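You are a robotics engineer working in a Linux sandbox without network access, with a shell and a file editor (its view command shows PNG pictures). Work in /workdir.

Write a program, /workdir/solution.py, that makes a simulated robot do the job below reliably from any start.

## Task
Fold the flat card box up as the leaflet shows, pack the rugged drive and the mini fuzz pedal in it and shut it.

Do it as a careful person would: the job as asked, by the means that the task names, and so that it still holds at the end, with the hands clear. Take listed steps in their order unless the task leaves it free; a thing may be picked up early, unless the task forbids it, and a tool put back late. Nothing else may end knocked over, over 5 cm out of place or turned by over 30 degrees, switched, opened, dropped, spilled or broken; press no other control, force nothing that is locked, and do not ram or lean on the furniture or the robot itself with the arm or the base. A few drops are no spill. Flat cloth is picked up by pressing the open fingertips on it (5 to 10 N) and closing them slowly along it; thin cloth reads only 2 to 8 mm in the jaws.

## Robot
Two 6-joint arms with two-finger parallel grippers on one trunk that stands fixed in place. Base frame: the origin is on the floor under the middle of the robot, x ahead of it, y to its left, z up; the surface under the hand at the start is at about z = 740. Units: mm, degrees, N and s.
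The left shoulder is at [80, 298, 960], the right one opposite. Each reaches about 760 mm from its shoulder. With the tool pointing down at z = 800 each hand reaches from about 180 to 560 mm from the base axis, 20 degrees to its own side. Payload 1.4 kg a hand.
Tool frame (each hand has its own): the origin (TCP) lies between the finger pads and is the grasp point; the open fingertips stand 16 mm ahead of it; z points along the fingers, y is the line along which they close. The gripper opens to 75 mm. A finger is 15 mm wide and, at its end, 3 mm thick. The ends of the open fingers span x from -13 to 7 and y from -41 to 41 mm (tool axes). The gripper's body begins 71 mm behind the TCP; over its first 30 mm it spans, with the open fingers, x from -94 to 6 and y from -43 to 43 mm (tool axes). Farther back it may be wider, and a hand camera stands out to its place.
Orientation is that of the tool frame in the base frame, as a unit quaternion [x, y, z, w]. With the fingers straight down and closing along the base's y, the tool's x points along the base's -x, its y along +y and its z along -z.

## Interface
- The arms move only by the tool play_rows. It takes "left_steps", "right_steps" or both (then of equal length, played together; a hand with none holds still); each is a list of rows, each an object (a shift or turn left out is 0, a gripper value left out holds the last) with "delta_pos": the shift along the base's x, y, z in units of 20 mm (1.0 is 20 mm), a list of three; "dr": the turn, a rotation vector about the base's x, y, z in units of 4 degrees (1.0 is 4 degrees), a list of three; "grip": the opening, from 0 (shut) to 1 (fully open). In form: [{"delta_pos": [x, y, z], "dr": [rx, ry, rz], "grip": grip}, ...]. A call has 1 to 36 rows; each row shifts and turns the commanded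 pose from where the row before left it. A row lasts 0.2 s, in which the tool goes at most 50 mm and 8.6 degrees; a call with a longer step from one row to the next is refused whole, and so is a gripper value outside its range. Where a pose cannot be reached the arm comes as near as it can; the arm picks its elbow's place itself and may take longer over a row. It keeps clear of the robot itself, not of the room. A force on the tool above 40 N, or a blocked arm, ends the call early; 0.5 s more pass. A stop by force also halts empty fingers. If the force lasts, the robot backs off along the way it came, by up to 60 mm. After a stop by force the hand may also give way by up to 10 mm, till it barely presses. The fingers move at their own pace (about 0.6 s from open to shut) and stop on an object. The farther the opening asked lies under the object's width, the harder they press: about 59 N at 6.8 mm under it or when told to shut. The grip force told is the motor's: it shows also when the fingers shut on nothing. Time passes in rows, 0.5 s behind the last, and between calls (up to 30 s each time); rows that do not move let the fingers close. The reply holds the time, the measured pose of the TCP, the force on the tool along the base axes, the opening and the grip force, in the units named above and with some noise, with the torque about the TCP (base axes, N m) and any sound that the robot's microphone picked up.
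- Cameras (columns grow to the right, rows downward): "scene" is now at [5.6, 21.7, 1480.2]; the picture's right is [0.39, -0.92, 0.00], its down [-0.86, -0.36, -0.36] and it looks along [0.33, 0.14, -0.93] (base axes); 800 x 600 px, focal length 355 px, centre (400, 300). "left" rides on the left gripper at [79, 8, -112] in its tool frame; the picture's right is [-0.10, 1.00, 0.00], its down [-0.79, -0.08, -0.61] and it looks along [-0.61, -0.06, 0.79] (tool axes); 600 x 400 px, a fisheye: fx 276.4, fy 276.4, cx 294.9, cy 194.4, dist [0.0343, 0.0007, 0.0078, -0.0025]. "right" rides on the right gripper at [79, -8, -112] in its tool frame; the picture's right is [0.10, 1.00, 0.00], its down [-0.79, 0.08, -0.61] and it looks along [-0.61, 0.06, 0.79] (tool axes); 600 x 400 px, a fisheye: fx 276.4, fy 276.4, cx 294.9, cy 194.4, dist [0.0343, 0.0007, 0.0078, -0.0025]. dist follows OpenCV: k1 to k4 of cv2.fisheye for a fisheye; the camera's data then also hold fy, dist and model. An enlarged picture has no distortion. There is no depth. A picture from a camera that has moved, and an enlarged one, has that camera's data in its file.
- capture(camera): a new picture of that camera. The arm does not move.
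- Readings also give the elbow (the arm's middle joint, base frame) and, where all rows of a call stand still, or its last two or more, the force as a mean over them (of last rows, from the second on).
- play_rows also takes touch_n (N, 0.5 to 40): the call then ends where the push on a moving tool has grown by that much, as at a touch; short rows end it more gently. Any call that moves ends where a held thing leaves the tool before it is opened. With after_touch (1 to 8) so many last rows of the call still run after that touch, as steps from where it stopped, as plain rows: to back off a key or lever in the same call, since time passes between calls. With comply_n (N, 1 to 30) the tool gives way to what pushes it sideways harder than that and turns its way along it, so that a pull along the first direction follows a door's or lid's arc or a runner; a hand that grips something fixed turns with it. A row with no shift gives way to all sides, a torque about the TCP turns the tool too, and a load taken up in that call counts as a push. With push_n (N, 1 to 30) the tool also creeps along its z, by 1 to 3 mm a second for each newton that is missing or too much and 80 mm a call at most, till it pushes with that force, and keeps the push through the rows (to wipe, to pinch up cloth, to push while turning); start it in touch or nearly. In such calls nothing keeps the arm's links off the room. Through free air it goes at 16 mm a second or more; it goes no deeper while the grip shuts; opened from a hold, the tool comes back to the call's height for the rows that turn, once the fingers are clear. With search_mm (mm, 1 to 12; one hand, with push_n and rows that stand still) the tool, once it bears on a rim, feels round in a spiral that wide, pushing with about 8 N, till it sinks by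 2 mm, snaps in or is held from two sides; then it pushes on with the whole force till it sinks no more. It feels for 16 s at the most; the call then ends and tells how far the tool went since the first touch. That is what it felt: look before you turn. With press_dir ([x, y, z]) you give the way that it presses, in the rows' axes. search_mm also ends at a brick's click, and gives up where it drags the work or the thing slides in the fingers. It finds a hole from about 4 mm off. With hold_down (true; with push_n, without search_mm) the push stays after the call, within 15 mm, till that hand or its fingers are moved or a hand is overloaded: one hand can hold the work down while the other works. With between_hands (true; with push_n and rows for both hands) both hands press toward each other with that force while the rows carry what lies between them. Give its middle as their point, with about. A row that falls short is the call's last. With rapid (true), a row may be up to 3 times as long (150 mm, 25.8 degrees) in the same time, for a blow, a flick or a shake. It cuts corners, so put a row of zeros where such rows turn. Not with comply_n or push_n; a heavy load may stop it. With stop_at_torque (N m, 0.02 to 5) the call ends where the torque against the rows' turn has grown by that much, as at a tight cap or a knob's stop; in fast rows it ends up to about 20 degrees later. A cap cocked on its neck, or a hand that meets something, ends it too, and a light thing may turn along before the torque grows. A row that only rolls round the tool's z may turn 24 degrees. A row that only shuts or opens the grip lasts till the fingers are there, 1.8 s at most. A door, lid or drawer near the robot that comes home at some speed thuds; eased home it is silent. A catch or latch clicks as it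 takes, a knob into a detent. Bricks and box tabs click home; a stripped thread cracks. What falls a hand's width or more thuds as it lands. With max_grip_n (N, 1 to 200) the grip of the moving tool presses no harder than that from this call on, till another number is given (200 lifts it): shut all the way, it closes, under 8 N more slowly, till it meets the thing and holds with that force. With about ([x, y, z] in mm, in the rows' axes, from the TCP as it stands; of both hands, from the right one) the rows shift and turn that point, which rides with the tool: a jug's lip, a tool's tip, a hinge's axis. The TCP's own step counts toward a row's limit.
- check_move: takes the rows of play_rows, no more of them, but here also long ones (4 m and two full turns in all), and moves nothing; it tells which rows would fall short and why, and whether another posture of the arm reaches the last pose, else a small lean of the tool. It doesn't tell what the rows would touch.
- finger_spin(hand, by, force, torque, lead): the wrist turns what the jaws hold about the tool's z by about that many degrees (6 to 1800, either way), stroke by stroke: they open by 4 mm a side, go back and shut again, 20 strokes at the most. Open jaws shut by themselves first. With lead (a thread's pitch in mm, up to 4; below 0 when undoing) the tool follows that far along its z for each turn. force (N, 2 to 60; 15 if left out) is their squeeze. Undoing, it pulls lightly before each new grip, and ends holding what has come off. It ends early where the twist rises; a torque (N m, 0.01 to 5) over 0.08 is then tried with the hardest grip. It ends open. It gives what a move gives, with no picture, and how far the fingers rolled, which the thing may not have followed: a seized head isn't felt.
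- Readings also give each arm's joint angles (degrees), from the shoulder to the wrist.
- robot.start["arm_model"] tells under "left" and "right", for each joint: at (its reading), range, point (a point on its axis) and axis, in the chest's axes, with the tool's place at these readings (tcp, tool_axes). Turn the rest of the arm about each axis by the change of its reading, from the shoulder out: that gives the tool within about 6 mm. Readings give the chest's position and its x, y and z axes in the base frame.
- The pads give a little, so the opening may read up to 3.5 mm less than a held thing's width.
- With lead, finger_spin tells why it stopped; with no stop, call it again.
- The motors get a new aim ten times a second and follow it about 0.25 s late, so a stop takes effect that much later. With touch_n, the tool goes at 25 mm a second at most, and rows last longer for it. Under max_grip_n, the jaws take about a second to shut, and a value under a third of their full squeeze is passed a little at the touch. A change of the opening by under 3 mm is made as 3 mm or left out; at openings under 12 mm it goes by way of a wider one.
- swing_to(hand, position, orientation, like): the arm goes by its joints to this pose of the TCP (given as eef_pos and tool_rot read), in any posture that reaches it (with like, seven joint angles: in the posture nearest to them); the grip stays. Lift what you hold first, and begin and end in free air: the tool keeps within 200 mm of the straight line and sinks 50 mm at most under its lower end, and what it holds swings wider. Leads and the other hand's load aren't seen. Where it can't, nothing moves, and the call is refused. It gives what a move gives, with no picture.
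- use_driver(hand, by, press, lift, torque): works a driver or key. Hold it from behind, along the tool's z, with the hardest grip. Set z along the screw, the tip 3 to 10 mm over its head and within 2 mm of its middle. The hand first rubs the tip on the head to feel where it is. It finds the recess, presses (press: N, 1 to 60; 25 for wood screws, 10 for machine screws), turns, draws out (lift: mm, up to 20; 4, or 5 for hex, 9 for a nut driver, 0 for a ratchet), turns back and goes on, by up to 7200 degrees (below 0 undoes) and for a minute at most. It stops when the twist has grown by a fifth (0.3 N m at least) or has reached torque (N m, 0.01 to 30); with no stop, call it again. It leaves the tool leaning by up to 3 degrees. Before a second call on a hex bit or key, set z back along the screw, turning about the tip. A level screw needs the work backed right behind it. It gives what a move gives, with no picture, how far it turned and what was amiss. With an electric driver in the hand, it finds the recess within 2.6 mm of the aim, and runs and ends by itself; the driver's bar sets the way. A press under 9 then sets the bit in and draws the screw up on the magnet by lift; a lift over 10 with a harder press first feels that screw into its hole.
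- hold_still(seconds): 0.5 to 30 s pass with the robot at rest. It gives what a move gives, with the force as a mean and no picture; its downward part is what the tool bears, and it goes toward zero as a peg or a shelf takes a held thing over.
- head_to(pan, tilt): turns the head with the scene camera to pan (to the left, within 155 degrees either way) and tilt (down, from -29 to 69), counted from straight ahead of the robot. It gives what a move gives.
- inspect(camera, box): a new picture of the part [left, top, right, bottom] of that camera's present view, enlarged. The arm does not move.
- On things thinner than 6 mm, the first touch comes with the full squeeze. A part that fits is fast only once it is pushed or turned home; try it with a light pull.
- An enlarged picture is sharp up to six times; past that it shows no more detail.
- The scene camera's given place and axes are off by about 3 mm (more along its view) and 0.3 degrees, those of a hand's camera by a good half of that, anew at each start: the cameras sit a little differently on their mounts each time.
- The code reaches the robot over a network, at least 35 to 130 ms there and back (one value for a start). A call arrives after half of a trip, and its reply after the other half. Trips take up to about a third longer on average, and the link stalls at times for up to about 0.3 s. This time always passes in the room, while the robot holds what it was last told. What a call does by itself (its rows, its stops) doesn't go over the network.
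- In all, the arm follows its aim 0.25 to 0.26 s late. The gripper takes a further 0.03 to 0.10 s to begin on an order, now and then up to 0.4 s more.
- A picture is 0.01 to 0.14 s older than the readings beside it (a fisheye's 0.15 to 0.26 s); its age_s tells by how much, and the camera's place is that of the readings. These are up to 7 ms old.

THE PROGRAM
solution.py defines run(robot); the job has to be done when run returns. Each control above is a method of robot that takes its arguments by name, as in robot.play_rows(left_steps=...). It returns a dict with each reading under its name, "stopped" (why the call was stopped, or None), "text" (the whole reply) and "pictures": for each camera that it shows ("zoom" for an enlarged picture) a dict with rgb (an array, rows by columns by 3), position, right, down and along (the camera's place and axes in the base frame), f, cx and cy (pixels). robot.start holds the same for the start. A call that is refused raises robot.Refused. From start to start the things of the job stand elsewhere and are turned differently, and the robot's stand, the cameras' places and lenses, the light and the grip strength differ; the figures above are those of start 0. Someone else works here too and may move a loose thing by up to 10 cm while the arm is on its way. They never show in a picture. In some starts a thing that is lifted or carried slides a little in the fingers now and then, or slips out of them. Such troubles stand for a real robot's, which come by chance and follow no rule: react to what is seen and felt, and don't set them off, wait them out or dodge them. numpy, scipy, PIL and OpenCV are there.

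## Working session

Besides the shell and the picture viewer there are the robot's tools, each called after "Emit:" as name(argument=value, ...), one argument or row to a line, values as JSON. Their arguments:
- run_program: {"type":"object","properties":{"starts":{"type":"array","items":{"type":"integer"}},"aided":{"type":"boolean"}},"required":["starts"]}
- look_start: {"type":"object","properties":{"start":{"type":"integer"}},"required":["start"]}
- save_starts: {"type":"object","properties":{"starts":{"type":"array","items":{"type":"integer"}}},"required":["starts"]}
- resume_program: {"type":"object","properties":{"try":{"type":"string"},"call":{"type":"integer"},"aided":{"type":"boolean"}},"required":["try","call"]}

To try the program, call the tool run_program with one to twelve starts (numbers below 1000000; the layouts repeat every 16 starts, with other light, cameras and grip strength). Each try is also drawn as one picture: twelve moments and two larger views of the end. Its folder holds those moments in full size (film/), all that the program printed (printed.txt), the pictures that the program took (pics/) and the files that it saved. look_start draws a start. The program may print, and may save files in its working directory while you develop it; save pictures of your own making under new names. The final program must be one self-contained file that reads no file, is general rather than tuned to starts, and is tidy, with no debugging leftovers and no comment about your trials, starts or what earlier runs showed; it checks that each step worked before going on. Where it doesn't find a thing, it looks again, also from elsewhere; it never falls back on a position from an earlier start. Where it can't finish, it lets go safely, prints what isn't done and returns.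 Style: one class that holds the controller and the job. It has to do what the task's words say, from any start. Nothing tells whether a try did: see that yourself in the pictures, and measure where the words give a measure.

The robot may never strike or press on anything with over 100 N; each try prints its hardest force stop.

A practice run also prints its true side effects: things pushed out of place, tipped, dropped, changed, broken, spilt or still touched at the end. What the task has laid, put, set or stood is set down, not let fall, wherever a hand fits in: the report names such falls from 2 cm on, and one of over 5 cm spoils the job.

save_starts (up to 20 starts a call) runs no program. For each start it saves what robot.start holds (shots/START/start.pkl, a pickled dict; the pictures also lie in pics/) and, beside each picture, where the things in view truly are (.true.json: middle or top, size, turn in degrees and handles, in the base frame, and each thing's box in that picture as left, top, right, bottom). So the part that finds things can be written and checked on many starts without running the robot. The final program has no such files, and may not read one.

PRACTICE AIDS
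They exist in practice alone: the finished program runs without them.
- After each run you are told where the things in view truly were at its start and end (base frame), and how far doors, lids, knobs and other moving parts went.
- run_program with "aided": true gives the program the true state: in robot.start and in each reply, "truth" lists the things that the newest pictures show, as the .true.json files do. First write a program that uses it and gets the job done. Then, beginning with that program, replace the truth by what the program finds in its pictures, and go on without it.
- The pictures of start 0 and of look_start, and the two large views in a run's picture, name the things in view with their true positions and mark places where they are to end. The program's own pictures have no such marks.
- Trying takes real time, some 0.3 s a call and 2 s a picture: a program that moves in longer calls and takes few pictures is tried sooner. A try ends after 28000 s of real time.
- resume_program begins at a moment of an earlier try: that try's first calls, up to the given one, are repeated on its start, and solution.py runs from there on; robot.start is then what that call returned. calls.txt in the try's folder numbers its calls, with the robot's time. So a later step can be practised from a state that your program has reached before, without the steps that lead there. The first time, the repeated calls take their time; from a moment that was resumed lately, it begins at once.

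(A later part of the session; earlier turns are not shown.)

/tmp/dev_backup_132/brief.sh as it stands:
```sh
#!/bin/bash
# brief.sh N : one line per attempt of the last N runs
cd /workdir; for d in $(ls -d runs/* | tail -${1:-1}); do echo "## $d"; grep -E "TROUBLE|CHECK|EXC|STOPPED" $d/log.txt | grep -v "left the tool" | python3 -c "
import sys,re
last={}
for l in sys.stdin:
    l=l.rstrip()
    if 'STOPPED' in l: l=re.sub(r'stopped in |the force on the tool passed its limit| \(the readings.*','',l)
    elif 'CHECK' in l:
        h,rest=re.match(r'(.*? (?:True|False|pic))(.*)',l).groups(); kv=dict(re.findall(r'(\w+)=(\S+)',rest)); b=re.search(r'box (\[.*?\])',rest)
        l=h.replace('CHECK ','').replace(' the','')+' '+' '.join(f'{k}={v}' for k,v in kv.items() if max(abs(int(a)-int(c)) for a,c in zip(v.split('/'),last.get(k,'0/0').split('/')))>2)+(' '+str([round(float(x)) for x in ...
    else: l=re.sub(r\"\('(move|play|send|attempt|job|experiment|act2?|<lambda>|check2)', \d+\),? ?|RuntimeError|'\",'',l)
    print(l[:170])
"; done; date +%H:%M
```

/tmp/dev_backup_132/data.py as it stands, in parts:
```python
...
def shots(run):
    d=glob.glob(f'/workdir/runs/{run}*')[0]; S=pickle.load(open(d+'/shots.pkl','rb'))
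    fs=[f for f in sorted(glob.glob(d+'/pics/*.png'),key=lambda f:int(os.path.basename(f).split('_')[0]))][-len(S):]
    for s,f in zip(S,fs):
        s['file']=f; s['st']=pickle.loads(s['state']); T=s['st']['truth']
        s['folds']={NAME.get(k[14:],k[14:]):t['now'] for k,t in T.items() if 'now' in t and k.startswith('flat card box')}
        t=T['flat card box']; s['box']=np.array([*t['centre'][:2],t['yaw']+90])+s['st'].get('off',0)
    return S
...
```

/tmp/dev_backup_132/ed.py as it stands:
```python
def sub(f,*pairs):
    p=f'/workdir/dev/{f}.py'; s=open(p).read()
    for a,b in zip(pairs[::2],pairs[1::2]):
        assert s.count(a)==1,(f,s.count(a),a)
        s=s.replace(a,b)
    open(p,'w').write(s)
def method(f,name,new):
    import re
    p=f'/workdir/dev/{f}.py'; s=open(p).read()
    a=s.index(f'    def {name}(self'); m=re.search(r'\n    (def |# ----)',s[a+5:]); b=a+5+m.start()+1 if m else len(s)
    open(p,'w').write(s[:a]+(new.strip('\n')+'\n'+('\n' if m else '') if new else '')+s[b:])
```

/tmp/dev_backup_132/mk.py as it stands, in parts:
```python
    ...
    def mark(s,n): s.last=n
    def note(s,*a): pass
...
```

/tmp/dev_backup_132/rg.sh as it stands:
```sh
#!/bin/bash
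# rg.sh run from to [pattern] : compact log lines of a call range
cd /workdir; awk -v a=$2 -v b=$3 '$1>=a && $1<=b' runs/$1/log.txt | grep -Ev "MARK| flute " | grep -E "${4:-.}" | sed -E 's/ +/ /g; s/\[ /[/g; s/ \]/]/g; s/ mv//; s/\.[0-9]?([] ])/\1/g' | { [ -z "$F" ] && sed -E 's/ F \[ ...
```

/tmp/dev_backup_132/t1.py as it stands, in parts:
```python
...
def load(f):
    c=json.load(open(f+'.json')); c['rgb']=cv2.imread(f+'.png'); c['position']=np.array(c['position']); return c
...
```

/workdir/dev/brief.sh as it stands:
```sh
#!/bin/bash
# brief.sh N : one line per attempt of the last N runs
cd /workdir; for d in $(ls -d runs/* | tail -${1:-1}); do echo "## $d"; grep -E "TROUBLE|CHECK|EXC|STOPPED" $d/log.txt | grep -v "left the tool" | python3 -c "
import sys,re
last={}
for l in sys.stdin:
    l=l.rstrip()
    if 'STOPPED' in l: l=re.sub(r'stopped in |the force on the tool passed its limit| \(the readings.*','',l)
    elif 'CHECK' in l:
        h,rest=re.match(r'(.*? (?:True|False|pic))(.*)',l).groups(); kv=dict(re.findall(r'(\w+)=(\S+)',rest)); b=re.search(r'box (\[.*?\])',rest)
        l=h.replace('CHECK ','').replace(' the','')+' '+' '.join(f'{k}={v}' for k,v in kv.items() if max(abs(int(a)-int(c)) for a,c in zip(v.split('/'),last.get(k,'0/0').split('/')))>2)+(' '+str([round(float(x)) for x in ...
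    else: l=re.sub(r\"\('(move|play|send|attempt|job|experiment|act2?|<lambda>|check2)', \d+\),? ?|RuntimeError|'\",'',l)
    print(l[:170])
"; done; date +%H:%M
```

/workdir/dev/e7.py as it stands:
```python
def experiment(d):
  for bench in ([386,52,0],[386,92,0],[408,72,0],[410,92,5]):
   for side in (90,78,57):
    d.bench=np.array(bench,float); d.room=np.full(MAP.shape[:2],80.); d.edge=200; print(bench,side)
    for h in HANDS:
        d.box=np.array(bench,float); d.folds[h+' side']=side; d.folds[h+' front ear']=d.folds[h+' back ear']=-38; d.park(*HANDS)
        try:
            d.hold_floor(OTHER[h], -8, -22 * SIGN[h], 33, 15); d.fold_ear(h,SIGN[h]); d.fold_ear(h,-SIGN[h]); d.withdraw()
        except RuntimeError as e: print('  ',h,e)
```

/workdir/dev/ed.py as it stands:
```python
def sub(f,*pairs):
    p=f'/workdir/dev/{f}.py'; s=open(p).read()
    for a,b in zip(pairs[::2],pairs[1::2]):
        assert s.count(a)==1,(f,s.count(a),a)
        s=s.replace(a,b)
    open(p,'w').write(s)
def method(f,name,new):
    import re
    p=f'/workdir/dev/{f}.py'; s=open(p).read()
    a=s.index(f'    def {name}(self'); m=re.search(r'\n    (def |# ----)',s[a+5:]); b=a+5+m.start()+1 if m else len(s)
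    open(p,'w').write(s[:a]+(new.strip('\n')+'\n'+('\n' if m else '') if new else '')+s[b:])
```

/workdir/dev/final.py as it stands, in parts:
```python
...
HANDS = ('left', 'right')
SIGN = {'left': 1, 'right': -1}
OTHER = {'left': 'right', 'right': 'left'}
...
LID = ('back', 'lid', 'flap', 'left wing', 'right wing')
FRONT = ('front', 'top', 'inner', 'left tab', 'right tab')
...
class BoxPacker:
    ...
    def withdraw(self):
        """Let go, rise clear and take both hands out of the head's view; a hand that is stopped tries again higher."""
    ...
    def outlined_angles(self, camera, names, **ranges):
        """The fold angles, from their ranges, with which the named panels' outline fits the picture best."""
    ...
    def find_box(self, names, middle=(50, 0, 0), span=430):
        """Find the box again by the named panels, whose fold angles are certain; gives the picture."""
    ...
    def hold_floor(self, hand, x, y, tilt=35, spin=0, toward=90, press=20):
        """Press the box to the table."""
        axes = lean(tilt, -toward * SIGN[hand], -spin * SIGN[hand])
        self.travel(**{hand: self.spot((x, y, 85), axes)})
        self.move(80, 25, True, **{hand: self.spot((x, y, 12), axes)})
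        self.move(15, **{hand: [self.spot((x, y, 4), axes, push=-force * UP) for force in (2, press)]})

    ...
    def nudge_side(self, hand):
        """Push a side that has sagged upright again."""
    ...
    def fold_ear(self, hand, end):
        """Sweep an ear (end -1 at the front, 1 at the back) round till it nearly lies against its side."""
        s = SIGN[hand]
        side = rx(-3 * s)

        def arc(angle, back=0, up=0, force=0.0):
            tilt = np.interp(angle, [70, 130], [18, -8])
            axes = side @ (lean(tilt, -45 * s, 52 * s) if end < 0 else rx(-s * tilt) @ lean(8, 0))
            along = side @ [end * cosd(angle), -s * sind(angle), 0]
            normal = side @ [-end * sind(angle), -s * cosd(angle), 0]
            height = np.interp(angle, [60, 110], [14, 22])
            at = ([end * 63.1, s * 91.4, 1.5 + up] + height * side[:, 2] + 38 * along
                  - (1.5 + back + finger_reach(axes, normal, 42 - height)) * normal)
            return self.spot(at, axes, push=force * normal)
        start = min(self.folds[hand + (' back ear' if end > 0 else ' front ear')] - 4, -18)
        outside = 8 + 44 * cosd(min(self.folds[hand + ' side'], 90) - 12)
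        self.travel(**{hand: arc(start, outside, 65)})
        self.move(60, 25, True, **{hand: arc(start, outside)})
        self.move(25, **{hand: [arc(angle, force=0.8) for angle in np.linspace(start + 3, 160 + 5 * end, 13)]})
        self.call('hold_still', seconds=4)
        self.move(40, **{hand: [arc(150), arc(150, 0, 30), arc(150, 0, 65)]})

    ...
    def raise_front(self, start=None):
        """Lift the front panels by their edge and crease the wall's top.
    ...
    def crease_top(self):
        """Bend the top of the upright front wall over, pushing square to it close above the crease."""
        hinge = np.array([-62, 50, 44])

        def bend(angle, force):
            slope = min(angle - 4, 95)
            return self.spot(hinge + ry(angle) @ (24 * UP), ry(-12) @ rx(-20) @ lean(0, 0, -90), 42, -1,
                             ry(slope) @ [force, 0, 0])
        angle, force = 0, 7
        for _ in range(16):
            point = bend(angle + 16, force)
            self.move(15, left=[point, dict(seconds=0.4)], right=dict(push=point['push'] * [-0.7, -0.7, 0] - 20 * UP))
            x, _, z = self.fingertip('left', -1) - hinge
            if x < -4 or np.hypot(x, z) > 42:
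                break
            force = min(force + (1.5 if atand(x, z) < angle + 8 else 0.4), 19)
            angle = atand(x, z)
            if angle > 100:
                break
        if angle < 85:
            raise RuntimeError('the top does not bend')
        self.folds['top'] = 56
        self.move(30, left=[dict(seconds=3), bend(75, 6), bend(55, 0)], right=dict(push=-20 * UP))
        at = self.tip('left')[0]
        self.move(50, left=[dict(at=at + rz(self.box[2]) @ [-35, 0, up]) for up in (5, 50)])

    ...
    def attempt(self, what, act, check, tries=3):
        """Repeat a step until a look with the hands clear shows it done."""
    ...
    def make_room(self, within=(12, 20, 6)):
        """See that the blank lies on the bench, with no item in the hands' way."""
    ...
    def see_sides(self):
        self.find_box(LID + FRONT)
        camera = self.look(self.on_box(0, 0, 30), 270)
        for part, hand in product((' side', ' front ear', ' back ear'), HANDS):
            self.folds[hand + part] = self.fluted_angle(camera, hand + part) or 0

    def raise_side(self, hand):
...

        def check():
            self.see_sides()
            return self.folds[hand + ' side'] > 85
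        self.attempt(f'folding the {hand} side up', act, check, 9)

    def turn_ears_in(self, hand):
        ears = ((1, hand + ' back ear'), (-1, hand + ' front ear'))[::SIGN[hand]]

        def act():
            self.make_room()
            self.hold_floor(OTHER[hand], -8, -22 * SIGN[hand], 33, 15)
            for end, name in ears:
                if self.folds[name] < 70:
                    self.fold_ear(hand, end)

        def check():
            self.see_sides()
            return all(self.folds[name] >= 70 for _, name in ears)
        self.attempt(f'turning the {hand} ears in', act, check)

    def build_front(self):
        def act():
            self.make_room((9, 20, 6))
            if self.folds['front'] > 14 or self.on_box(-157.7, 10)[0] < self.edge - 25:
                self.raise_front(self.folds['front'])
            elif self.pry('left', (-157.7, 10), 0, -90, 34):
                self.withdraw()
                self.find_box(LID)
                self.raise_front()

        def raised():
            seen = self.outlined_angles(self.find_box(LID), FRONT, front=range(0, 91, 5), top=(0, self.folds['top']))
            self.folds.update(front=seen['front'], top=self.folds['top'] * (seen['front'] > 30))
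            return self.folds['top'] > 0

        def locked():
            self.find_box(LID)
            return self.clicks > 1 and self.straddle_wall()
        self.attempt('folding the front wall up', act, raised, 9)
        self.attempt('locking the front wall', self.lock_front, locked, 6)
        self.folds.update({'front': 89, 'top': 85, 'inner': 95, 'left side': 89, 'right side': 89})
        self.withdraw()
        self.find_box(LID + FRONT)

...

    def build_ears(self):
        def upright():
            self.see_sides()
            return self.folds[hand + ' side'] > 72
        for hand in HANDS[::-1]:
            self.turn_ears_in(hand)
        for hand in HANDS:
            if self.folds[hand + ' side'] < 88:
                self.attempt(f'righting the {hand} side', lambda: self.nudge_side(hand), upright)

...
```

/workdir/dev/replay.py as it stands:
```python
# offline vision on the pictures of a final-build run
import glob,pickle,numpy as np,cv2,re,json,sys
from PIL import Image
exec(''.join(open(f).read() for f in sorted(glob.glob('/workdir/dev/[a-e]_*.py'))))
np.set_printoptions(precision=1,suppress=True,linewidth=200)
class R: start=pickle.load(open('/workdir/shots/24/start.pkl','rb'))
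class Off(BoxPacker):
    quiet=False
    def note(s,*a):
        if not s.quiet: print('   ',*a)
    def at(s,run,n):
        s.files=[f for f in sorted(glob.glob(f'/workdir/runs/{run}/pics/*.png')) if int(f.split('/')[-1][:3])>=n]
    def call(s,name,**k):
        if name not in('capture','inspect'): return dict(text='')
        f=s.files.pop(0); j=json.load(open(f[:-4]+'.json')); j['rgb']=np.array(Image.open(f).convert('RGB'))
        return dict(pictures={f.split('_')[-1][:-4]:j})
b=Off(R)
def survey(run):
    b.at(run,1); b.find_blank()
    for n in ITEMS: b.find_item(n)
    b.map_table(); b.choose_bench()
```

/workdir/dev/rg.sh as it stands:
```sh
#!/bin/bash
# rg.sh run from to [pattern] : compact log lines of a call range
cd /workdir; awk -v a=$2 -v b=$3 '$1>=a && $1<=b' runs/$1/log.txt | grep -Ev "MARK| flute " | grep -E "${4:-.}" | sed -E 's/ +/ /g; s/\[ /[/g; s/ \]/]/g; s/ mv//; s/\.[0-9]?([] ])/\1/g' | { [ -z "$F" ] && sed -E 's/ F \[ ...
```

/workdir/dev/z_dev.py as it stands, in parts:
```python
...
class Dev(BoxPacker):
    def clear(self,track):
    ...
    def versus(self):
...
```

View /workdir/pics/m.png

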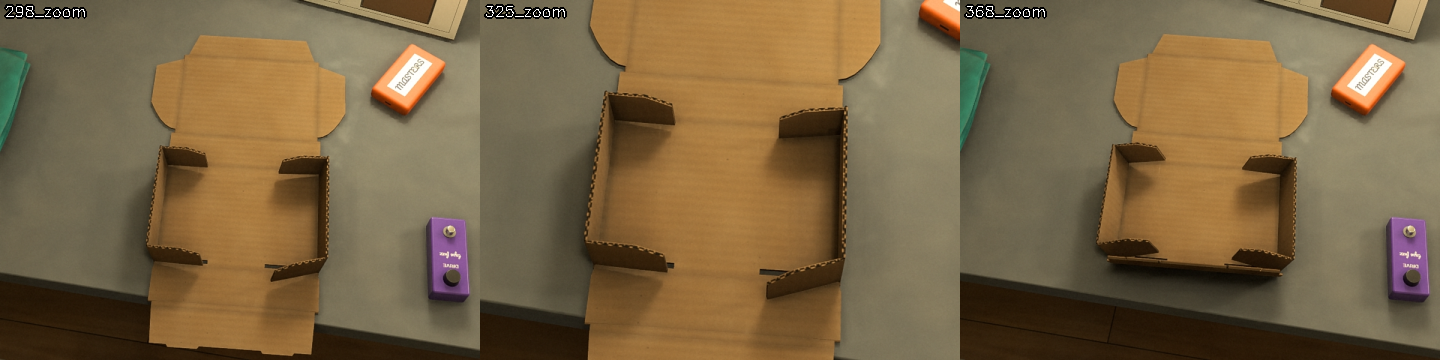

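```bash
cd /workdir; grep -hE "CHECK (turning the left)" runs/13[45]*/log.txt runs/12[0-9]*/log.txt | grep -oE "(ls|rs|lf|rf|lb|rb)=[-0-9/]+|^[0-9]+" | sed -E 's/=.*\//=/' | tr '\n' ' ' | sed -E 's/ [0-9]+ /\n/g' | head -40; grep -n "PANELS = " -B6 -A22 dev/b_card.py; cat > dev/e6.py <<'E'
WATCH=dict(follow=((-30,0,30),330),crease_top=((-30,0,30),330))
def experiment(d):
    W=dict(WATCH); WATCH.clear()
    d.job('build_front'); WATCH.update(W)
    global TRIES; TRIES=1
    d.lock_front=lambda:0
    d.job('build_back')
E
NODRY=1 python3 dev/mk.py dev/e6.py
```

```text
451 ls=85 rs=77 lf=84 rf=72 lb=95 rb=97
ls=87 rs=83 lf=83 rf=84 lb=97 rb=97
ls=90 rs=82 lf=84 rf=83 lb=94 rb=98
ls=88 rs=80 lf=79 rf=78 lb=94 rb=101
ls=87 rs=83 lf=81 rf=78 lb=95 rb=98
ls=86 rs=81 lf=83 rf=82 lb=94 rb=99
ls=90 rs=80 lf=83 rf=84 lb=96 rb=98
ls=90 rs=79 lf=83 rf=72 lb=98 rb=97
ls=86 rs=81 lf=79 rf=80 lb=96 rb=95
ls=90 rs=80 lf=82 rf=85 lb=92 rb=96
ls=88 rs=82 lf=84 rf=82 lb=95 rb=97
ls=89 rs=83 lf=83 rf=83 lb=96 rb=97
ls=87 rs=83 lf=85 rf=79 lb=95 rb=99
ls=90 rs=82 lf=82 rf=82 lb=95 rb=95
ls=88 rs=80 lf=81 rf=78 lb=95 rb=97
ls=88 rs=81 lf=82 rf=85 lb=96 rb=96
ls=93 rs=83 lf=80 rf=86 lb=95 rb=99
ls=88 rs=83 lf=85 rf=82 lb=95 rb=95
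ls=86 rs=79 lf=79 rf=82 lb=95 rb=94
ls=87 rs=81 lf=83 rf=81 lb=96 rb=98
ls=87 rs=81 lf=84 rf=83 lb=96 rb=98
ls=87 rs=81 lf=84 rf=82 lb=94 rb=98
ls=83 rs=81 lf=83 rf=78 lb=94 rb=97
ls=89 rs=78 lf=84 rf=85 lb=96 rb=96
ls=89 rs=82 lf=82 rf=83 lb=94 rb=97
ls=88 rs=79 lf=81 rf=86 lb=95 rb=96
ls=89 rs=82 lf=82 rf=76 lb=95 rb=99
ls=89 rs=82 lf=84 rf=80 lb=95 rb=97
ls=90 rs=82 lf=83 rf=79 lb=95 rb=98
ls=88 rs=80 lf=84 rf=77 lb=96 rb=95
ls=89 rs=81 lf=83 rf=79 lb=96 rb=98
ls=88 rs=78 lf=82 rf=78 lb=95 rb=96
ls=86 rs=79 lf=81 rf=85 lb=98 rb=95
ls=87 rs=79 lf=86 rf=84 lb=94 rb=95 29-        panels[hand + ' wing'] = ('lid', (0, s * 87.1), (s, 0), own(
30-            [(227.5, 87.1), (214, 122.6), (156, 122.6), (145, 118), (134, 112), (124.5, 104), (118.5, 95),
31-             (116.5, 87.1)]))
32-    return panels
33-
34-
35:PANELS = blank_panels()
36-LID = ('back', 'lid', 'flap', 'left wing', 'right wing')
37-FRONT = ('front', 'top', 'inner', 'left tab', 'right tab')
38-TRAY = ('floor', 'front', 'left side', 'right side')
39-FLUTE = 7.66
40-BACK_AT_REST = 47
41-
42-# Length, width and height of the items' bodies.
43-ITEMS = {'drive': (95, 53, 17), 'pedal': (92, 40, 20)}
44-
45-
46-def folded(name, folds, points=(0, 0, 0)):
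47-    """Where points of a panel, given as on the flat blank, lie with these fold angles; and the panel's axes."""
48-    points, axes = np.asarray(points, float), np.eye(3)
49-    while name != 'floor':
50-        parent, crease, axis, _ = PANELS[name]
51-        swing, pivot = turn(folds.get(name, 0) * np.array([*axis, 0])), np.array([*crease, CARD / 2])
52-        points, axes, name = (points - pivot) @ swing.T + pivot, swing @ axes, parent
53-    return points, axes
54-
55-
56-def prism(outline, *heights):
57-    return np.array([(x, y, z) for x, y in outline for z in heights], float)
```

Emit:
run_program(
  starts=[1015],
  aided=true,
)

```text
start 1015: the program crashed; ended at 553 s after 308 calls; force stops 1, the hardest at 40 N; side effects: none; picture: runs/137_start1015/film.png
truly, at the start (base frame, mm): flat card box middle [468.0, 97.0, 741.0], turned -71.0 degrees; rugged drive middle [626.0, -119.0, 749.0], turned -119.0 degrees; flat card box inside top [470.0, 98.0, 743.0], turned -71.0 degrees; mini fuzz pedal middle [380.0, -175.0, 756.0], turned 94.0 degrees; folded teal t-shirt middle [464.0, 457.0, 771.0], turned -89.0 degrees; folded teal t-shirt middle [473.0, 462.0, 750.0], turned -91.0 degrees; flat card box right front ear middle [420.0, -39.0, 741.0], turned to -0.0 degrees (shut 90.0, open 0.0); flat card box inner wall middle [338.0, 52.0, 741.0], turned to 0.0 degrees (shut 90.0, open 0.0); flat card box wall top middle [361.0, 60.0, 741.0], turned to -0.0 degrees (shut 90.0, open 0.0); flat card box front wall middle [385.0, 68.0, 741.0], turned to -0.0 degrees (shut 90.0, open 0.0); flat card box right side middle [505.0, -10.0, 741.0], turned to 0.0 degrees (shut 90.0, open 0.0); duster middle [486.0, -344.0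, 756.0], its own corners [[472.0, -228.0, 742.0], [413.0, -317.0, 741.0], [402.0, -437.0, 741.0], [554.0, -350.0, 741.0]], 29% lying open; cleaner bottle cap middle [341.0, -420.0, 748.0], turned 90.0 degrees; dust brush middle [600.0, -255.0, 776.0], turned -90.0 degrees; flat card box left side middle [431.0, 204.0, 741.0], turned to 0.0 degrees (shut 90.0, open 0.0); flat card box left back ear middle [513.0, 233.0, 741.0], turned to 0.0 degrees (shut 90.0, open 0.0)
truly, at the end (base frame, mm): flat card box middle [395.0, 63.0, 742.0], turned -86.0 degrees; rugged drive middle [626.0, -119.0, 749.0], turned -119.0 degrees; flat card box inside top [397.0, 63.0, 743.0], turned -86.0 degrees; mini fuzz pedal middle [380.0, -175.0, 756.0], turned 94.0 degrees; cleaner bottle cap middle [341.0, -420.0, 748.0], turned 90.0 degrees; folded teal t-shirt middle [464.0, 457.0, 771.0], turned -89.0 degrees; duster middle [486.0, -344.0, 756.0], its own corners [[472.0, -228.0, 742.0], [413.0, -317.0, 741.0], [402.0, -437.0, 741.0], [554.0, -350.0, 741.0]], 29% lying open; folded teal t-shirt middle [473.0, 462.0, 750.0], turned -91.0 degrees; flat card box left side middle [389.0, 155.0, 763.0], turned to 87.2 degrees (shut 90.0, open 0.0); flat card box left front ear middle [324.0, 123.0, 764.0], turned to 83.1 degrees (shut 90.0, open 0.0); flat card box left back ear middle [452.0, 135.0, 764.0], turned to 94.8 degrees (shut 90.0, open 0.0); flat card box inner wall middle [258.0, 53.0, 741.0], turned to -0.0 degrees (shut 90.0, open 0.0); flat card box wall top middle [283.0, 55.0, 742.0], turned to -0.0 degrees (shut 90.0, open 0.0); flat card box front wall middle [307.0, 56.0, 742.0], turned to 0.0 degrees (shut 90.0, open 0.0); head cleaner bottle middle [595.0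, -435.0, 780.0], turned -90.0 degrees; swab tube middle [600.0, -315.0, 780.0], turned -90.0 degrees
truly, parts that move: flat card box right front ear turns from 90 (shut) to 0 (open) degrees: -0 at the start, -70.2 to 128.6 on the way, 73.5 at the end; flat card box inner wall turns from 90 (shut) to 0 (open) degrees: 0 at the start, 0 to 0 on the way, -0 at the end; flat card box wall top turns from 90 (shut) to 0 (open) degrees: -0 at the start, -0 to -0 on the way, -0 at the end; flat card box front wall turns from 90 (shut) to 0 (open) degrees: -0 at the start, -0 to 0.4 on the way, 0 at the end; flat card box right side turns from 90 (shut) to 0 (open) degrees: 0 at the start, 0 to 158.2 on the way, 90.7 at the end; flat card box left side turns from 90 (shut) to 0 (open) degrees: 0 at the start, 0 to 150.6 on the way, 87.2 at the end; flat card box left back ear turns from 90 (shut) to 0 (open) degrees: 0 at the start, -43.4 to 163.4 on the way, 94.8 at the end; flat card box left front ear turns from 90 (shut) to 0 (open) degrees: -0 at the start, -43.4 to 144.6 on the way, 83.1 at the end
EXC
Traceback (most recent call last):
  File "solution.py", line 1926, in run
    d.mark('end')
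    ~~~~~~^^^^^^^
  File "solution.py", line 1858, in mark
    self.states[name]=(self.n,self.dump(True)); pickle.dump(self.states,open('states.pkl','wb')); self.note('=== MARK',name,'t',self.now['t'])
                              ~~~~~~~~~^^^^^^
  File "solution.py", line 1856, in dump
    return pickle.dumps(d)
           ~~~~~~~~~~~~^^^
AttributeError: Can't get local object 'experiment.<locals>.<lambda>'
```

```bash
cd /workdir; sed -n 8,28p dev/b_card.py; cat > dev/e6.py <<'E'
WATCH=dict(follow=((-30,0,30),300),crease_top=((-30,0,30),300))
def experiment(d):
    d.make_room((9, 20, 6)); d.mark('go')
    d.raise_front(0)
    d.withdraw(); d.see_sides(); d.note('CHECK end True',d.versus())
E
NODRY=1 python3 dev/mk.py dev/e6.py 137 build_front
```

```text
    In the box's frame x runs from the floor's middle toward the lid, y to the left and z up."""
    panels = {
        'floor': (None, None, None, both_sides([(66.6, 91.4), (-66.6, 91.4)])),
        'front': ('floor', (-66.6, 0), (0, 1), both_sides([(-66.6, 93.4), (-110.5, 93.4)])),
        'top': ('front', (-109.8, 0), (0, 1), both_sides([(-110.5, 89.5), (-116.4, 89.5)])),
        'inner': ('top', (-116.4, 0), (0, 1), both_sides([(-116.4, 89.3), (-157.7, 86.4)])),
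        'back': ('floor', (66.6, 0), (0, -1), both_sides([(110.5, 92), (66.6, 92)])),
        'lid': ('back', (109.6, 0), (0, -1), both_sides([(233.6, 88), (110.5, 88)])),
        'flap': ('lid', (232.6, 0), (0, -1), both_sides([(268.6, 72), (233.6, 83)])),
    }
    for hand, s in SIGN.items():
        def own(outline):
            return [(x, s * y) for x, y in outline[::s]]
        panels[hand + ' tab'] = ('inner', (-157.7, 0), (0, 1), own(
            [(-157.7, 68), (-160.7, 66), (-160.7, 35), (-157.7, 33)]))
        panels[hand + ' side'] = ('floor', (0, s * 91.4), (s, 0), own(
            [(64, 91.4), (64, 135), (-64, 135), (-64, 91.4)]))
        panels[hand + ' front ear'] = (hand + ' side', (-63.1, 0), (0, 1), own(
            [(-64, 95), (-64, 133.4), (-99.5, 133.4), (-119.3, 123), (-119.3, 95)]))
        panels[hand + ' back ear'] = (hand + ' side', (63.1, 0), (0, -1), own(
            [(115, 95), (115, 123), (94.5, 133.4), (64, 133.4), (64, 95)]))
resume call 308
```

Emit:
resume_program(
  try="137_start1015",
  call=308,
  aided=true,
)

```text
start 1015: the program ran to its end; ended at 624 s after 68 calls; force stops 1, the hardest at 40 N; side effects: none; picture: runs/138_start1015/film.png
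truly, at the start (base frame, mm): flat card box middle [468.0, 97.0, 741.0], turned -71.0 degrees; rugged drive middle [626.0, -119.0, 749.0], turned -119.0 degrees; flat card box inside top [470.0, 98.0, 743.0], turned -71.0 degrees; mini fuzz pedal middle [380.0, -175.0, 756.0], turned 94.0 degrees; folded teal t-shirt middle [464.0, 457.0, 771.0], turned -89.0 degrees; folded teal t-shirt middle [473.0, 462.0, 750.0], turned -91.0 degrees; flat card box right front ear middle [420.0, -39.0, 741.0], turned to -0.0 degrees (shut 90.0, open 0.0); flat card box inner wall middle [338.0, 52.0, 741.0], turned to 0.0 degrees (shut 90.0, open 0.0); flat card box wall top middle [361.0, 60.0, 741.0], turned to -0.0 degrees (shut 90.0, open 0.0); flat card box front wall middle [385.0, 68.0, 741.0], turned to -0.0 degrees (shut 90.0, open 0.0); flat card box right side middle [505.0, -10.0, 741.0], turned to 0.0 degrees (shut 90.0, open 0.0); duster middle [486.0, -344.0, 756.0], its own corners [[472.0, -228.0, 742.0], [413.0, -317.0, 741.0], [402.0, -437.0, 741.0], [554.0, -350.0, 741.0]], 29% lying open; cleaner bottle cap middle [341.0, -420.0, 748.0], turned 90.0 degrees; dust brush middle [600.0, -255.0, 776.0], turned -90.0 degrees; flat card box left side middle [431.0, 204.0, 741.0], turned to 0.0 degrees (shut 90.0, open 0.0); flat card box left back ear middle [513.0, 233.0, 741.0], turned to 0.0 degrees (shut 90.0, open 0.0)
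truly, at the end (base frame, mm): flat card box middle [397.0, 63.0, 741.0], turned -87.0 degrees; rugged drive middle [626.0, -119.0, 749.0], turned -119.0 degrees; flat card box inside top [399.0, 63.0, 743.0], turned -87.0 degrees; mini fuzz pedal middle [380.0, -175.0, 756.0], turned 94.0 degrees; cleaner bottle cap middle [341.0, -420.0, 748.0], turned 90.0 degrees; folded teal t-shirt middle [464.0, 457.0, 771.0], turned -89.0 degrees; flat card box left front ear middle [332.0, 133.0, 771.0], turned to 94.0 degrees (shut 90.0, open 0.0); duster middle [486.0, -344.0, 756.0], its own corners [[472.0, -228.0, 742.0], [413.0, -317.0, 741.0], [402.0, -437.0, 741.0], [554.0, -350.0, 741.0]], 29% lying open; folded teal t-shirt middle [473.0, 462.0, 750.0], turned -91.0 degrees; flat card box left side middle [391.0, 162.0, 762.0], turned to 68.5 degrees (shut 90.0, open 0.0); flat card box inner wall middle [307.0, 57.0, 808.0], turned to 0.4 degrees (shut 90.0, open 0.0); flat card box wall top middle [315.0, 58.0, 785.0], turned to 1.5 degrees (shut 90.0, open 0.0); flat card box left back ear middle [454.0, 143.0, 770.0], turned to 94.7 degrees (shut 90.0, open 0.0); flat card box front wall middle [323.0, 58.0, 762.0], turned to 69.5 degrees (shut 90.0, open 0.0); head cleaner bottle middle [595.0, -435.0, 780.0], turned -90.0 degrees; swab tube middle [600.0, -315.0, 780.0], turned -90.0 degrees
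truly, parts that move: flat card box right front ear turns from 90 (shut) to 0 (open) degrees: -0 at the start, -70.2 to 157 on the way, 94.6 at the end; flat card box inner wall turns from 90 (shut) to 0 (open) degrees: 0 at the start, -1.4 to 11.5 on the way, 0.4 at the end; flat card box wall top turns from 90 (shut) to 0 (open) degrees: -0 at the start, -0.5 to 14.7 on the way, 1.5 at the end; flat card box front wall turns from 90 (shut) to 0 (open) degrees: -0 at the start, -0 to 115.4 on the way, 69.5 at the end; flat card box right side turns from 90 (shut) to 0 (open) degrees: 0 at the start, 0 to 158.2 on the way, 70.4 at the end; flat card box left side turns from 90 (shut) to 0 (open) degrees: 0 at the start, 0 to 150.6 on the way, 68.5 at the end; flat card box left back ear turns from 90 (shut) to 0 (open) degrees: 0 at the start, -43.4 to 163.4 on the way, 94.7 at the end; flat card box left front ear turns from 90 (shut) to 0 (open) degrees: -0 at the start, -43.4 to 156.9 on the way, 94 at the end
```

```bash
cd /workdir; r=$(ls runs | tail -1); echo $r; W=130 dev/rg.sh $r 0 999 "SNAP|crease |CHECK|EXC" | sed -E 's/box=[^ ]* [^ ]* [^ ]*//'
```

```text
138_start1015
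323 SNAP F=7 I=4 lb=95 lf=83 ls=87 rb=97 rf=74 rs=90 T=5 
325 SNAP F=11 I=6 rs=89 T=7
327 SNAP F=19 I=10 rs=87 T=11
329 SNAP 
331 SNAP F=20
333 SNAP F=30 I=12 rf=75 rs=84 T=13
335 SNAP F=32 I=11 T=12
337 SNAP F=33 
339 SNAP 
341 SNAP F=51 I=10 lf=84 ls=86 rf=79 rs=80 T=11
343 SNAP F=75 I=5 lf=87 ls=85 rf=86 rs=79 T=6
345 SNAP F=91 I=4 lf=90 rf=91
347 SNAP F=92 I=7 lf=106 ls=84 rf=97 T=11 
347 crease 0 7 8 23.3
349 SNAP F=98 I=10 lf=129 ls=75 rf=138 rs=78 T=15
349 crease 21 7 16 20.7
351 SNAP F=100 I=2 lf=130 ls=71 rf=141 rs=75 T=4
351 crease 37 7 9 7.9
353 SNAP F=101 lf=129 ls=69 rf=140 rs=73
353 crease 48 8 9 6.9
355 SNAP F=103 lf=137 ls=68 rf=146 rs=71
355 crease 53 9 10 6.4
357 SNAP F=105 lf=141 ls=67 rf=148 rs=69
357 crease 59 11 11 5.5
359 SNAP F=107 lf=146 ls=66 rf=150 rs=67
359 crease 64 12 11 4.5
361 SNAP F=109 lf=150 ls=64 rf=151 rs=64
361 crease 69 14 12 3.2
363 SNAP F=111 lf=151 ls=61 rf=152 rs=61
363 crease 75 15 10 -1.1
365 SNAP F=115 lf=157 ls=56 rf=157 rs=56
365 crease 96 16 10 -4.6
367 SNAP F=103 I=-1 lf=114 ls=54 rf=114 rs=54 T=2
369 SNAP F=70 I=0 lf=94 ls=68 rf=95 rs=70
376 CHECK end True ls=68/69 rs=70/71 lf=94/94 rf=95/95 lb=95/94 rb=97/98 F=70/0 T=2/56 box [401 64 3] err [4 1 0] t0
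```

```bash
cd /workdir; cat > /tmp/s.py <<'E'
import glob,re,numpy as np
out=[]
for f in sorted(glob.glob('runs/1[23]*/log.txt')):
    r=[tuple(map(float,l.split()[2:6])) for l in open(f) if re.match(r'\d+ crease ',l)]
    if r and any(np.degrees(np.arctan2(x,z))>85 for _,_,x,z in r): out.append(f"{min(np.hypot(x,z) for _,_,x,z in r):.0f}/{r[-1][2]:.0f}")
print(' '.join(out))
E
python3 /tmp/s.py
cat > /tmp/r.py <<'E'
exec(open('/workdir/dev/replay.py').read())
b.quiet=True
for f in sorted(glob.glob('/workdir/runs/135*')+glob.glob('/workdir/runs/12[0-8]*')):
    run=f.split('/')[-1]
    try: L=[l for l in open(f+'/log.txt') if 'CHECK folding the front wall up True' in l]
    except OSError: continue
    if not L: continue
    n=int(L[0].split()[0]); S=pickle.load(open(f+'/shots.pkl','rb')); k=[i for i,s in enumerate(S) if s['n']<=n][-1]
    b.__dict__.update({a:v for a,v in pickle.loads(S[k]['state']).items() if a!='n'})
    files=[g for g in sorted(glob.glob(f+'/pics/*.png')) if not g.split('/')[-1].startswith('000')]
    if len(files)!=len(S): print(run,'mismatch',len(files),len(S)); continue
    b.files=files[k:]; cam=b.find_box(LID); s=b.outlined_angles(cam, FRONT, front=range(0, 91, 5), top=(0,56))
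    print(s['front'],s['top'],*re.findall(r' [FT]=(\d+)',L[0]),end=' | ')
E
python3 /tmp/r.py; echo; grep -hE "CHECK folding the (left|right) side up True" runs/135*/log.txt | grep -E "right" | grep -oE "(ls|rs|lf|rf)=[-0-9/]+" | sed -E 's/=.*\//=/' | tr '\n' ' '
```

```text
21/20 21/28 22/21 21/19 21/20 25/24 17/17 24/24 25/24 22/22 22/21 24/22 24/24 24/22 23/22 26/25 24/29 20/23 19/18 20/18 24/22 26/22 24/23 24/23 24/22 24/24 25/23 18/18 23/28 21/21 11/11
125_start26 mismatch 40 39
60 0 52 56 | 50 56 52 55 | 50 56 48 56 | 60 0 0 55 | 60 0 0 55 | 60 0 52 50 | 60 0 0 55 | 60 0 52 56 | 60 0 52 54 | 60 0 0 54 | 50 56 55 | 55 56 51 54 | 60 0 0 55 | 50 56 0 54 | 60 0 51 53 | 50 56 51 56 | 55 56 52 56 | 55 56 52 55 | 50 56 0 56 | 60 0 0 56 | 50 56 0 55 | 55 56 52 55 | 60 0 0 54 | 60 0 56 | 60 0 52 55 | 60 0 0 55 | 55 56 52 56 | 55 56 51 56 | 60 56 52 55 | 
ls=90 rs=91 lf=-37 rf=-36 ls=87 rs=90 lf=-19 rf=-34 ls=91 rs=91 lf=-35 rf=-40 ls=91 rs=91 lf=-36 rf=-36 ls=88 rs=90 lf=-28 rf=-39 ls=91 rs=87 lf=-35 rf=-20 ls=91 rs=90 lf=-37 rf=-37 ls=91 rs=92 lf=-36 rf=-39 ls=90 rs=91 lf=-33 rf=-40 ls=92 rs=90 lf=-39 rf=-38 ls=92 rs=89 lf=-38 rf=-37 ls=89 rs=90 lf=-34 rf=-33 
```

```bash
cd /workdir && python3 - <<'E'
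exec(open('dev/ed.py').read())
sub('d_job', """            if x < -4 or np.hypot(x, z) > 42:
                break
""", """            if x < -4 or np.hypot(x, z) > 42:
                break
            if np.hypot(x, z) < 14:
                raise RuntimeError('the wall slips in between the sides')
""")
sub('d_job', """        start = min(self.folds[hand + (' back ear' if end > 0 else ' front ear')] - 4, -18)
""", """        rest = self.folds[hand + (' back ear' if end > 0 else ' front ear')]
        start, stop = min(rest - 4, -18), 173 if rest > 60 else 165
""")
sub('d_job', "np.linspace(start + 3, 160 + 5 * end, 13)", "np.linspace(start + 3, stop, 13)")
sub('e_run', """        def check():
            self.see_sides()
            return self.folds[hand + ' side'] > 85
""", """        def check():
            enough = 85 if self.folds[hand + ' side'] > 62 else 88
            self.see_sides()
            return self.folds[hand + ' side'] > enough
""")
method('e_run','turn_ears_in','''    def turn_ears_in(self, hand):
        """An ear that stays well short of square is swept once more: the rising wall would lift it and its side."""
        ears = ((1, hand + ' back ear'), (-1, hand + ' front ear'))[::SIGN[hand]]

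        def act():
            self.make_room()
            self.hold_floor(OTHER[hand], -8, -22 * SIGN[hand], 33, 15)
            for end, name in ears:
                if self.folds[name] < 80:
                    self.fold_ear(hand, end)

        def check():
            enough = {name: 70 if self.folds[name] > 60 else 80 for _, name in ears}
            self.see_sides()
            return all(self.folds[name] >= enough[name] for name in enough)
        self.attempt(f'turning the {hand} ears in', act, check, 4)
''')
method('e_run','build_ears','''    def build_ears(self):
        for hand in HANDS[::-1]:
            self.turn_ears_in(hand)
''')
sub('e_run', """    def build_front(self):
        def act():
            self.make_room((9, 20, 6))
""", '''    def straighten_sides(self):
        """The front wall is creased against the sides' edges, so they must stand upright."""
        def upright():
            self.see_sides()
            return self.folds[hand + ' side'] > 72
        self.see_sides()
        for hand in HANDS:
            if self.folds[hand + ' side'] < 88:
                self.attempt(f'righting the {hand} side', lambda: self.nudge_side(hand), upright)

    def build_front(self):
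        def act():
            self.make_room((9, 20, 6))
            self.straighten_sides()
''')
E
cat > dev/e6.py <<'E'
def experiment(d):
    d.job('build_back')
E
NODRY=1 python3 dev/mk.py dev/e6.py 137 build_front; awk 'length>120' dev/[a-e]_*.py
```

```text
resume call 308
```

Emit:
resume_program(
  try="137_start1015",
  call=308,
  aided=true,
)

```text
start 1015: the program ran to its end; ended at 780 s after 120 calls; force stops 0; side effects: none; picture: runs/139_start1015/film.png
truly, at the start (base frame, mm): flat card box middle [468.0, 97.0, 741.0], turned -71.0 degrees; rugged drive middle [626.0, -119.0, 749.0], turned -119.0 degrees; flat card box inside top [470.0, 98.0, 743.0], turned -71.0 degrees; mini fuzz pedal middle [380.0, -175.0, 756.0], turned 94.0 degrees; folded teal t-shirt middle [464.0, 457.0, 771.0], turned -89.0 degrees; folded teal t-shirt middle [473.0, 462.0, 750.0], turned -91.0 degrees; flat card box right front ear middle [420.0, -39.0, 741.0], turned to -0.0 degrees (shut 90.0, open 0.0); flat card box inner wall middle [338.0, 52.0, 741.0], turned to 0.0 degrees (shut 90.0, open 0.0); flat card box wall top middle [361.0, 60.0, 741.0], turned to -0.0 degrees (shut 90.0, open 0.0); flat card box front wall middle [385.0, 68.0, 741.0], turned to -0.0 degrees (shut 90.0, open 0.0); flat card box right side middle [505.0, -10.0, 741.0], turned to 0.0 degrees (shut 90.0, open 0.0); duster middle [486.0, -344.0, 756.0], its own corners [[472.0, -228.0, 742.0], [413.0, -317.0, 741.0], [402.0, -437.0, 741.0], [554.0, -350.0, 741.0]], 29% lying open; cleaner bottle cap middle [341.0, -420.0, 748.0], turned 90.0 degrees; dust brush middle [600.0, -255.0, 776.0], turned -90.0 degrees; flat card box left side middle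 [431.0, 204.0, 741.0], turned to 0.0 degrees (shut 90.0, open 0.0); flat card box left back ear middle [513.0, 233.0, 741.0], turned to 0.0 degrees (shut 90.0, open 0.0)
truly, at the end (base frame, mm): flat card box middle [398.0, 64.0, 741.0], turned -87.0 degrees; rugged drive middle [626.0, -119.0, 749.0], turned -119.0 degrees; flat card box inside top [400.0, 64.0, 743.0], turned -87.0 degrees; mini fuzz pedal middle [380.0, -175.0, 756.0], turned 94.0 degrees; cleaner bottle cap middle [341.0, -420.0, 748.0], turned 90.0 degrees; folded teal t-shirt middle [464.0, 457.0, 771.0], turned -89.0 degrees; duster middle [486.0, -344.0, 756.0], its own corners [[472.0, -228.0, 742.0], [413.0, -317.0, 741.0], [402.0, -437.0, 741.0], [554.0, -350.0, 741.0]], 29% lying open; folded teal t-shirt middle [473.0, 462.0, 750.0], turned -91.0 degrees; flat card box left side middle [393.0, 155.0, 763.0], turned to 89.4 degrees (shut 90.0, open 0.0); flat card box left front ear middle [331.0, 125.0, 763.0], turned to 89.5 degrees (shut 90.0, open 0.0); flat card box wall top middle [335.0, 60.0, 785.0], turned to 79.9 degrees (shut 90.0, open 0.0); flat card box left back ear middle [455.0, 135.0, 763.0], turned to 94.6 degrees (shut 90.0, open 0.0); flat card box front wall middle [331.0, 60.0, 763.0], turned to 89.4 degrees (shut 90.0, open 0.0); flat card box inner wall middle [339.0, 60.0, 765.0], turned to 99.0 degrees (shut 90.0, open 0.0); head cleaner bottle middle [595.0, -435.0, 780.0], turned -90.0 degrees; swab tube middle [600.0, -315.0, 780.0], turned -90.0 degrees
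truly, parts that move: flat card box right front ear turns from 90 (shut) to 0 (open) degrees: -0 at the start, -0 to 137 on the way, 89.6 at the end; flat card box inner wall turns from 90 (shut) to 0 (open) degrees: 0 at the start, -1.3 to 110.5 on the way, 99 at the end; flat card box wall top turns from 90 (shut) to 0 (open) degrees: -0 at the start, -0.7 to 98.6 on the way, 79.9 at the end; flat card box front wall turns from 90 (shut) to 0 (open) degrees: -0 at the start, -0 to 98.3 on the way, 89.4 at the end; flat card box right side turns from 90 (shut) to 0 (open) degrees: 0 at the start, 0 to 91.8 on the way, 90.2 at the end; flat card box left side turns from 90 (shut) to 0 (open) degrees: 0 at the start, 0 to 90.7 on the way, 89.4 at the end; flat card box left back ear turns from 90 (shut) to 0 (open) degrees: 0 at the start, 0 to 94.8 on the way, 94.6 at the end; flat card box left front ear turns from 90 (shut) to 0 (open) degrees: 83.1 at the start, 83 to 127.2 on the way, 89.5 at the end
folding the front wall up: the wall slips in between the sides
```

```bash
cd /workdir; dev/brief.sh 1; r=$(ls runs | tail -1); dev/rg.sh $r 0 999 "crease |CLEAR" | tr '\n' '|'
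```

```text
## runs/139_start1015
336 TROUBLE [(raise_front, 1266), (crease_top, 1285)] (the wall slips in between the sides)
343 folding front wall up False ls=72/88 rs=76/91 lf=83/83 rf=137/74 lb=95/95 rb=97/97 F=53/55 [403,66,4]
363 righting left side True ls=87/87 rs=76/76 rf=137/78 [402,65,4]
375 righting right side True rs=76/91 rf=137/88 [402,65,4]
398 folding front wall up True F=53/60 T=55/56 [402,65,4]
424 locking front wall True lf=90/84 F=89/60 T=80/56 I=99/0 [403,65,4]
21:13
334 crease 0 7 9 22.7|335 crease 21 7 16 19.7|336 crease 39 7 9 7.9|386 crease 0 7 9 25.6|387 crease 20 7 17 19.8|388 crease 41 7 21 11.9|389 crease 60 8 21 4.2|390 crease 79 8 19 -3.9|
```

```bash
cd /workdir; python3 dev/mk.py dev/e7.py | grep -v "^\[" | cut -c1-110 | head; NODRY=1 python3 dev/mk.py dev/e6.py
```

```text
DRY reach right ('fold_ear', 1229) [35. 78. 24. 66. 86. 32.] [486.  45. 763.]
DRY reach right ('fold_ear', 1231) [41. 70. 25. 79. 99. 35.] [452.  32. 830.]
DRY reach right ('let_go', 607) [41. 70. 25. 79. 99. 35.] [452.  32. 830.]
DRY reach right ('rise', 592) [41. 70. 25. 79. 99. 35.] [452.  32. 830.]
```

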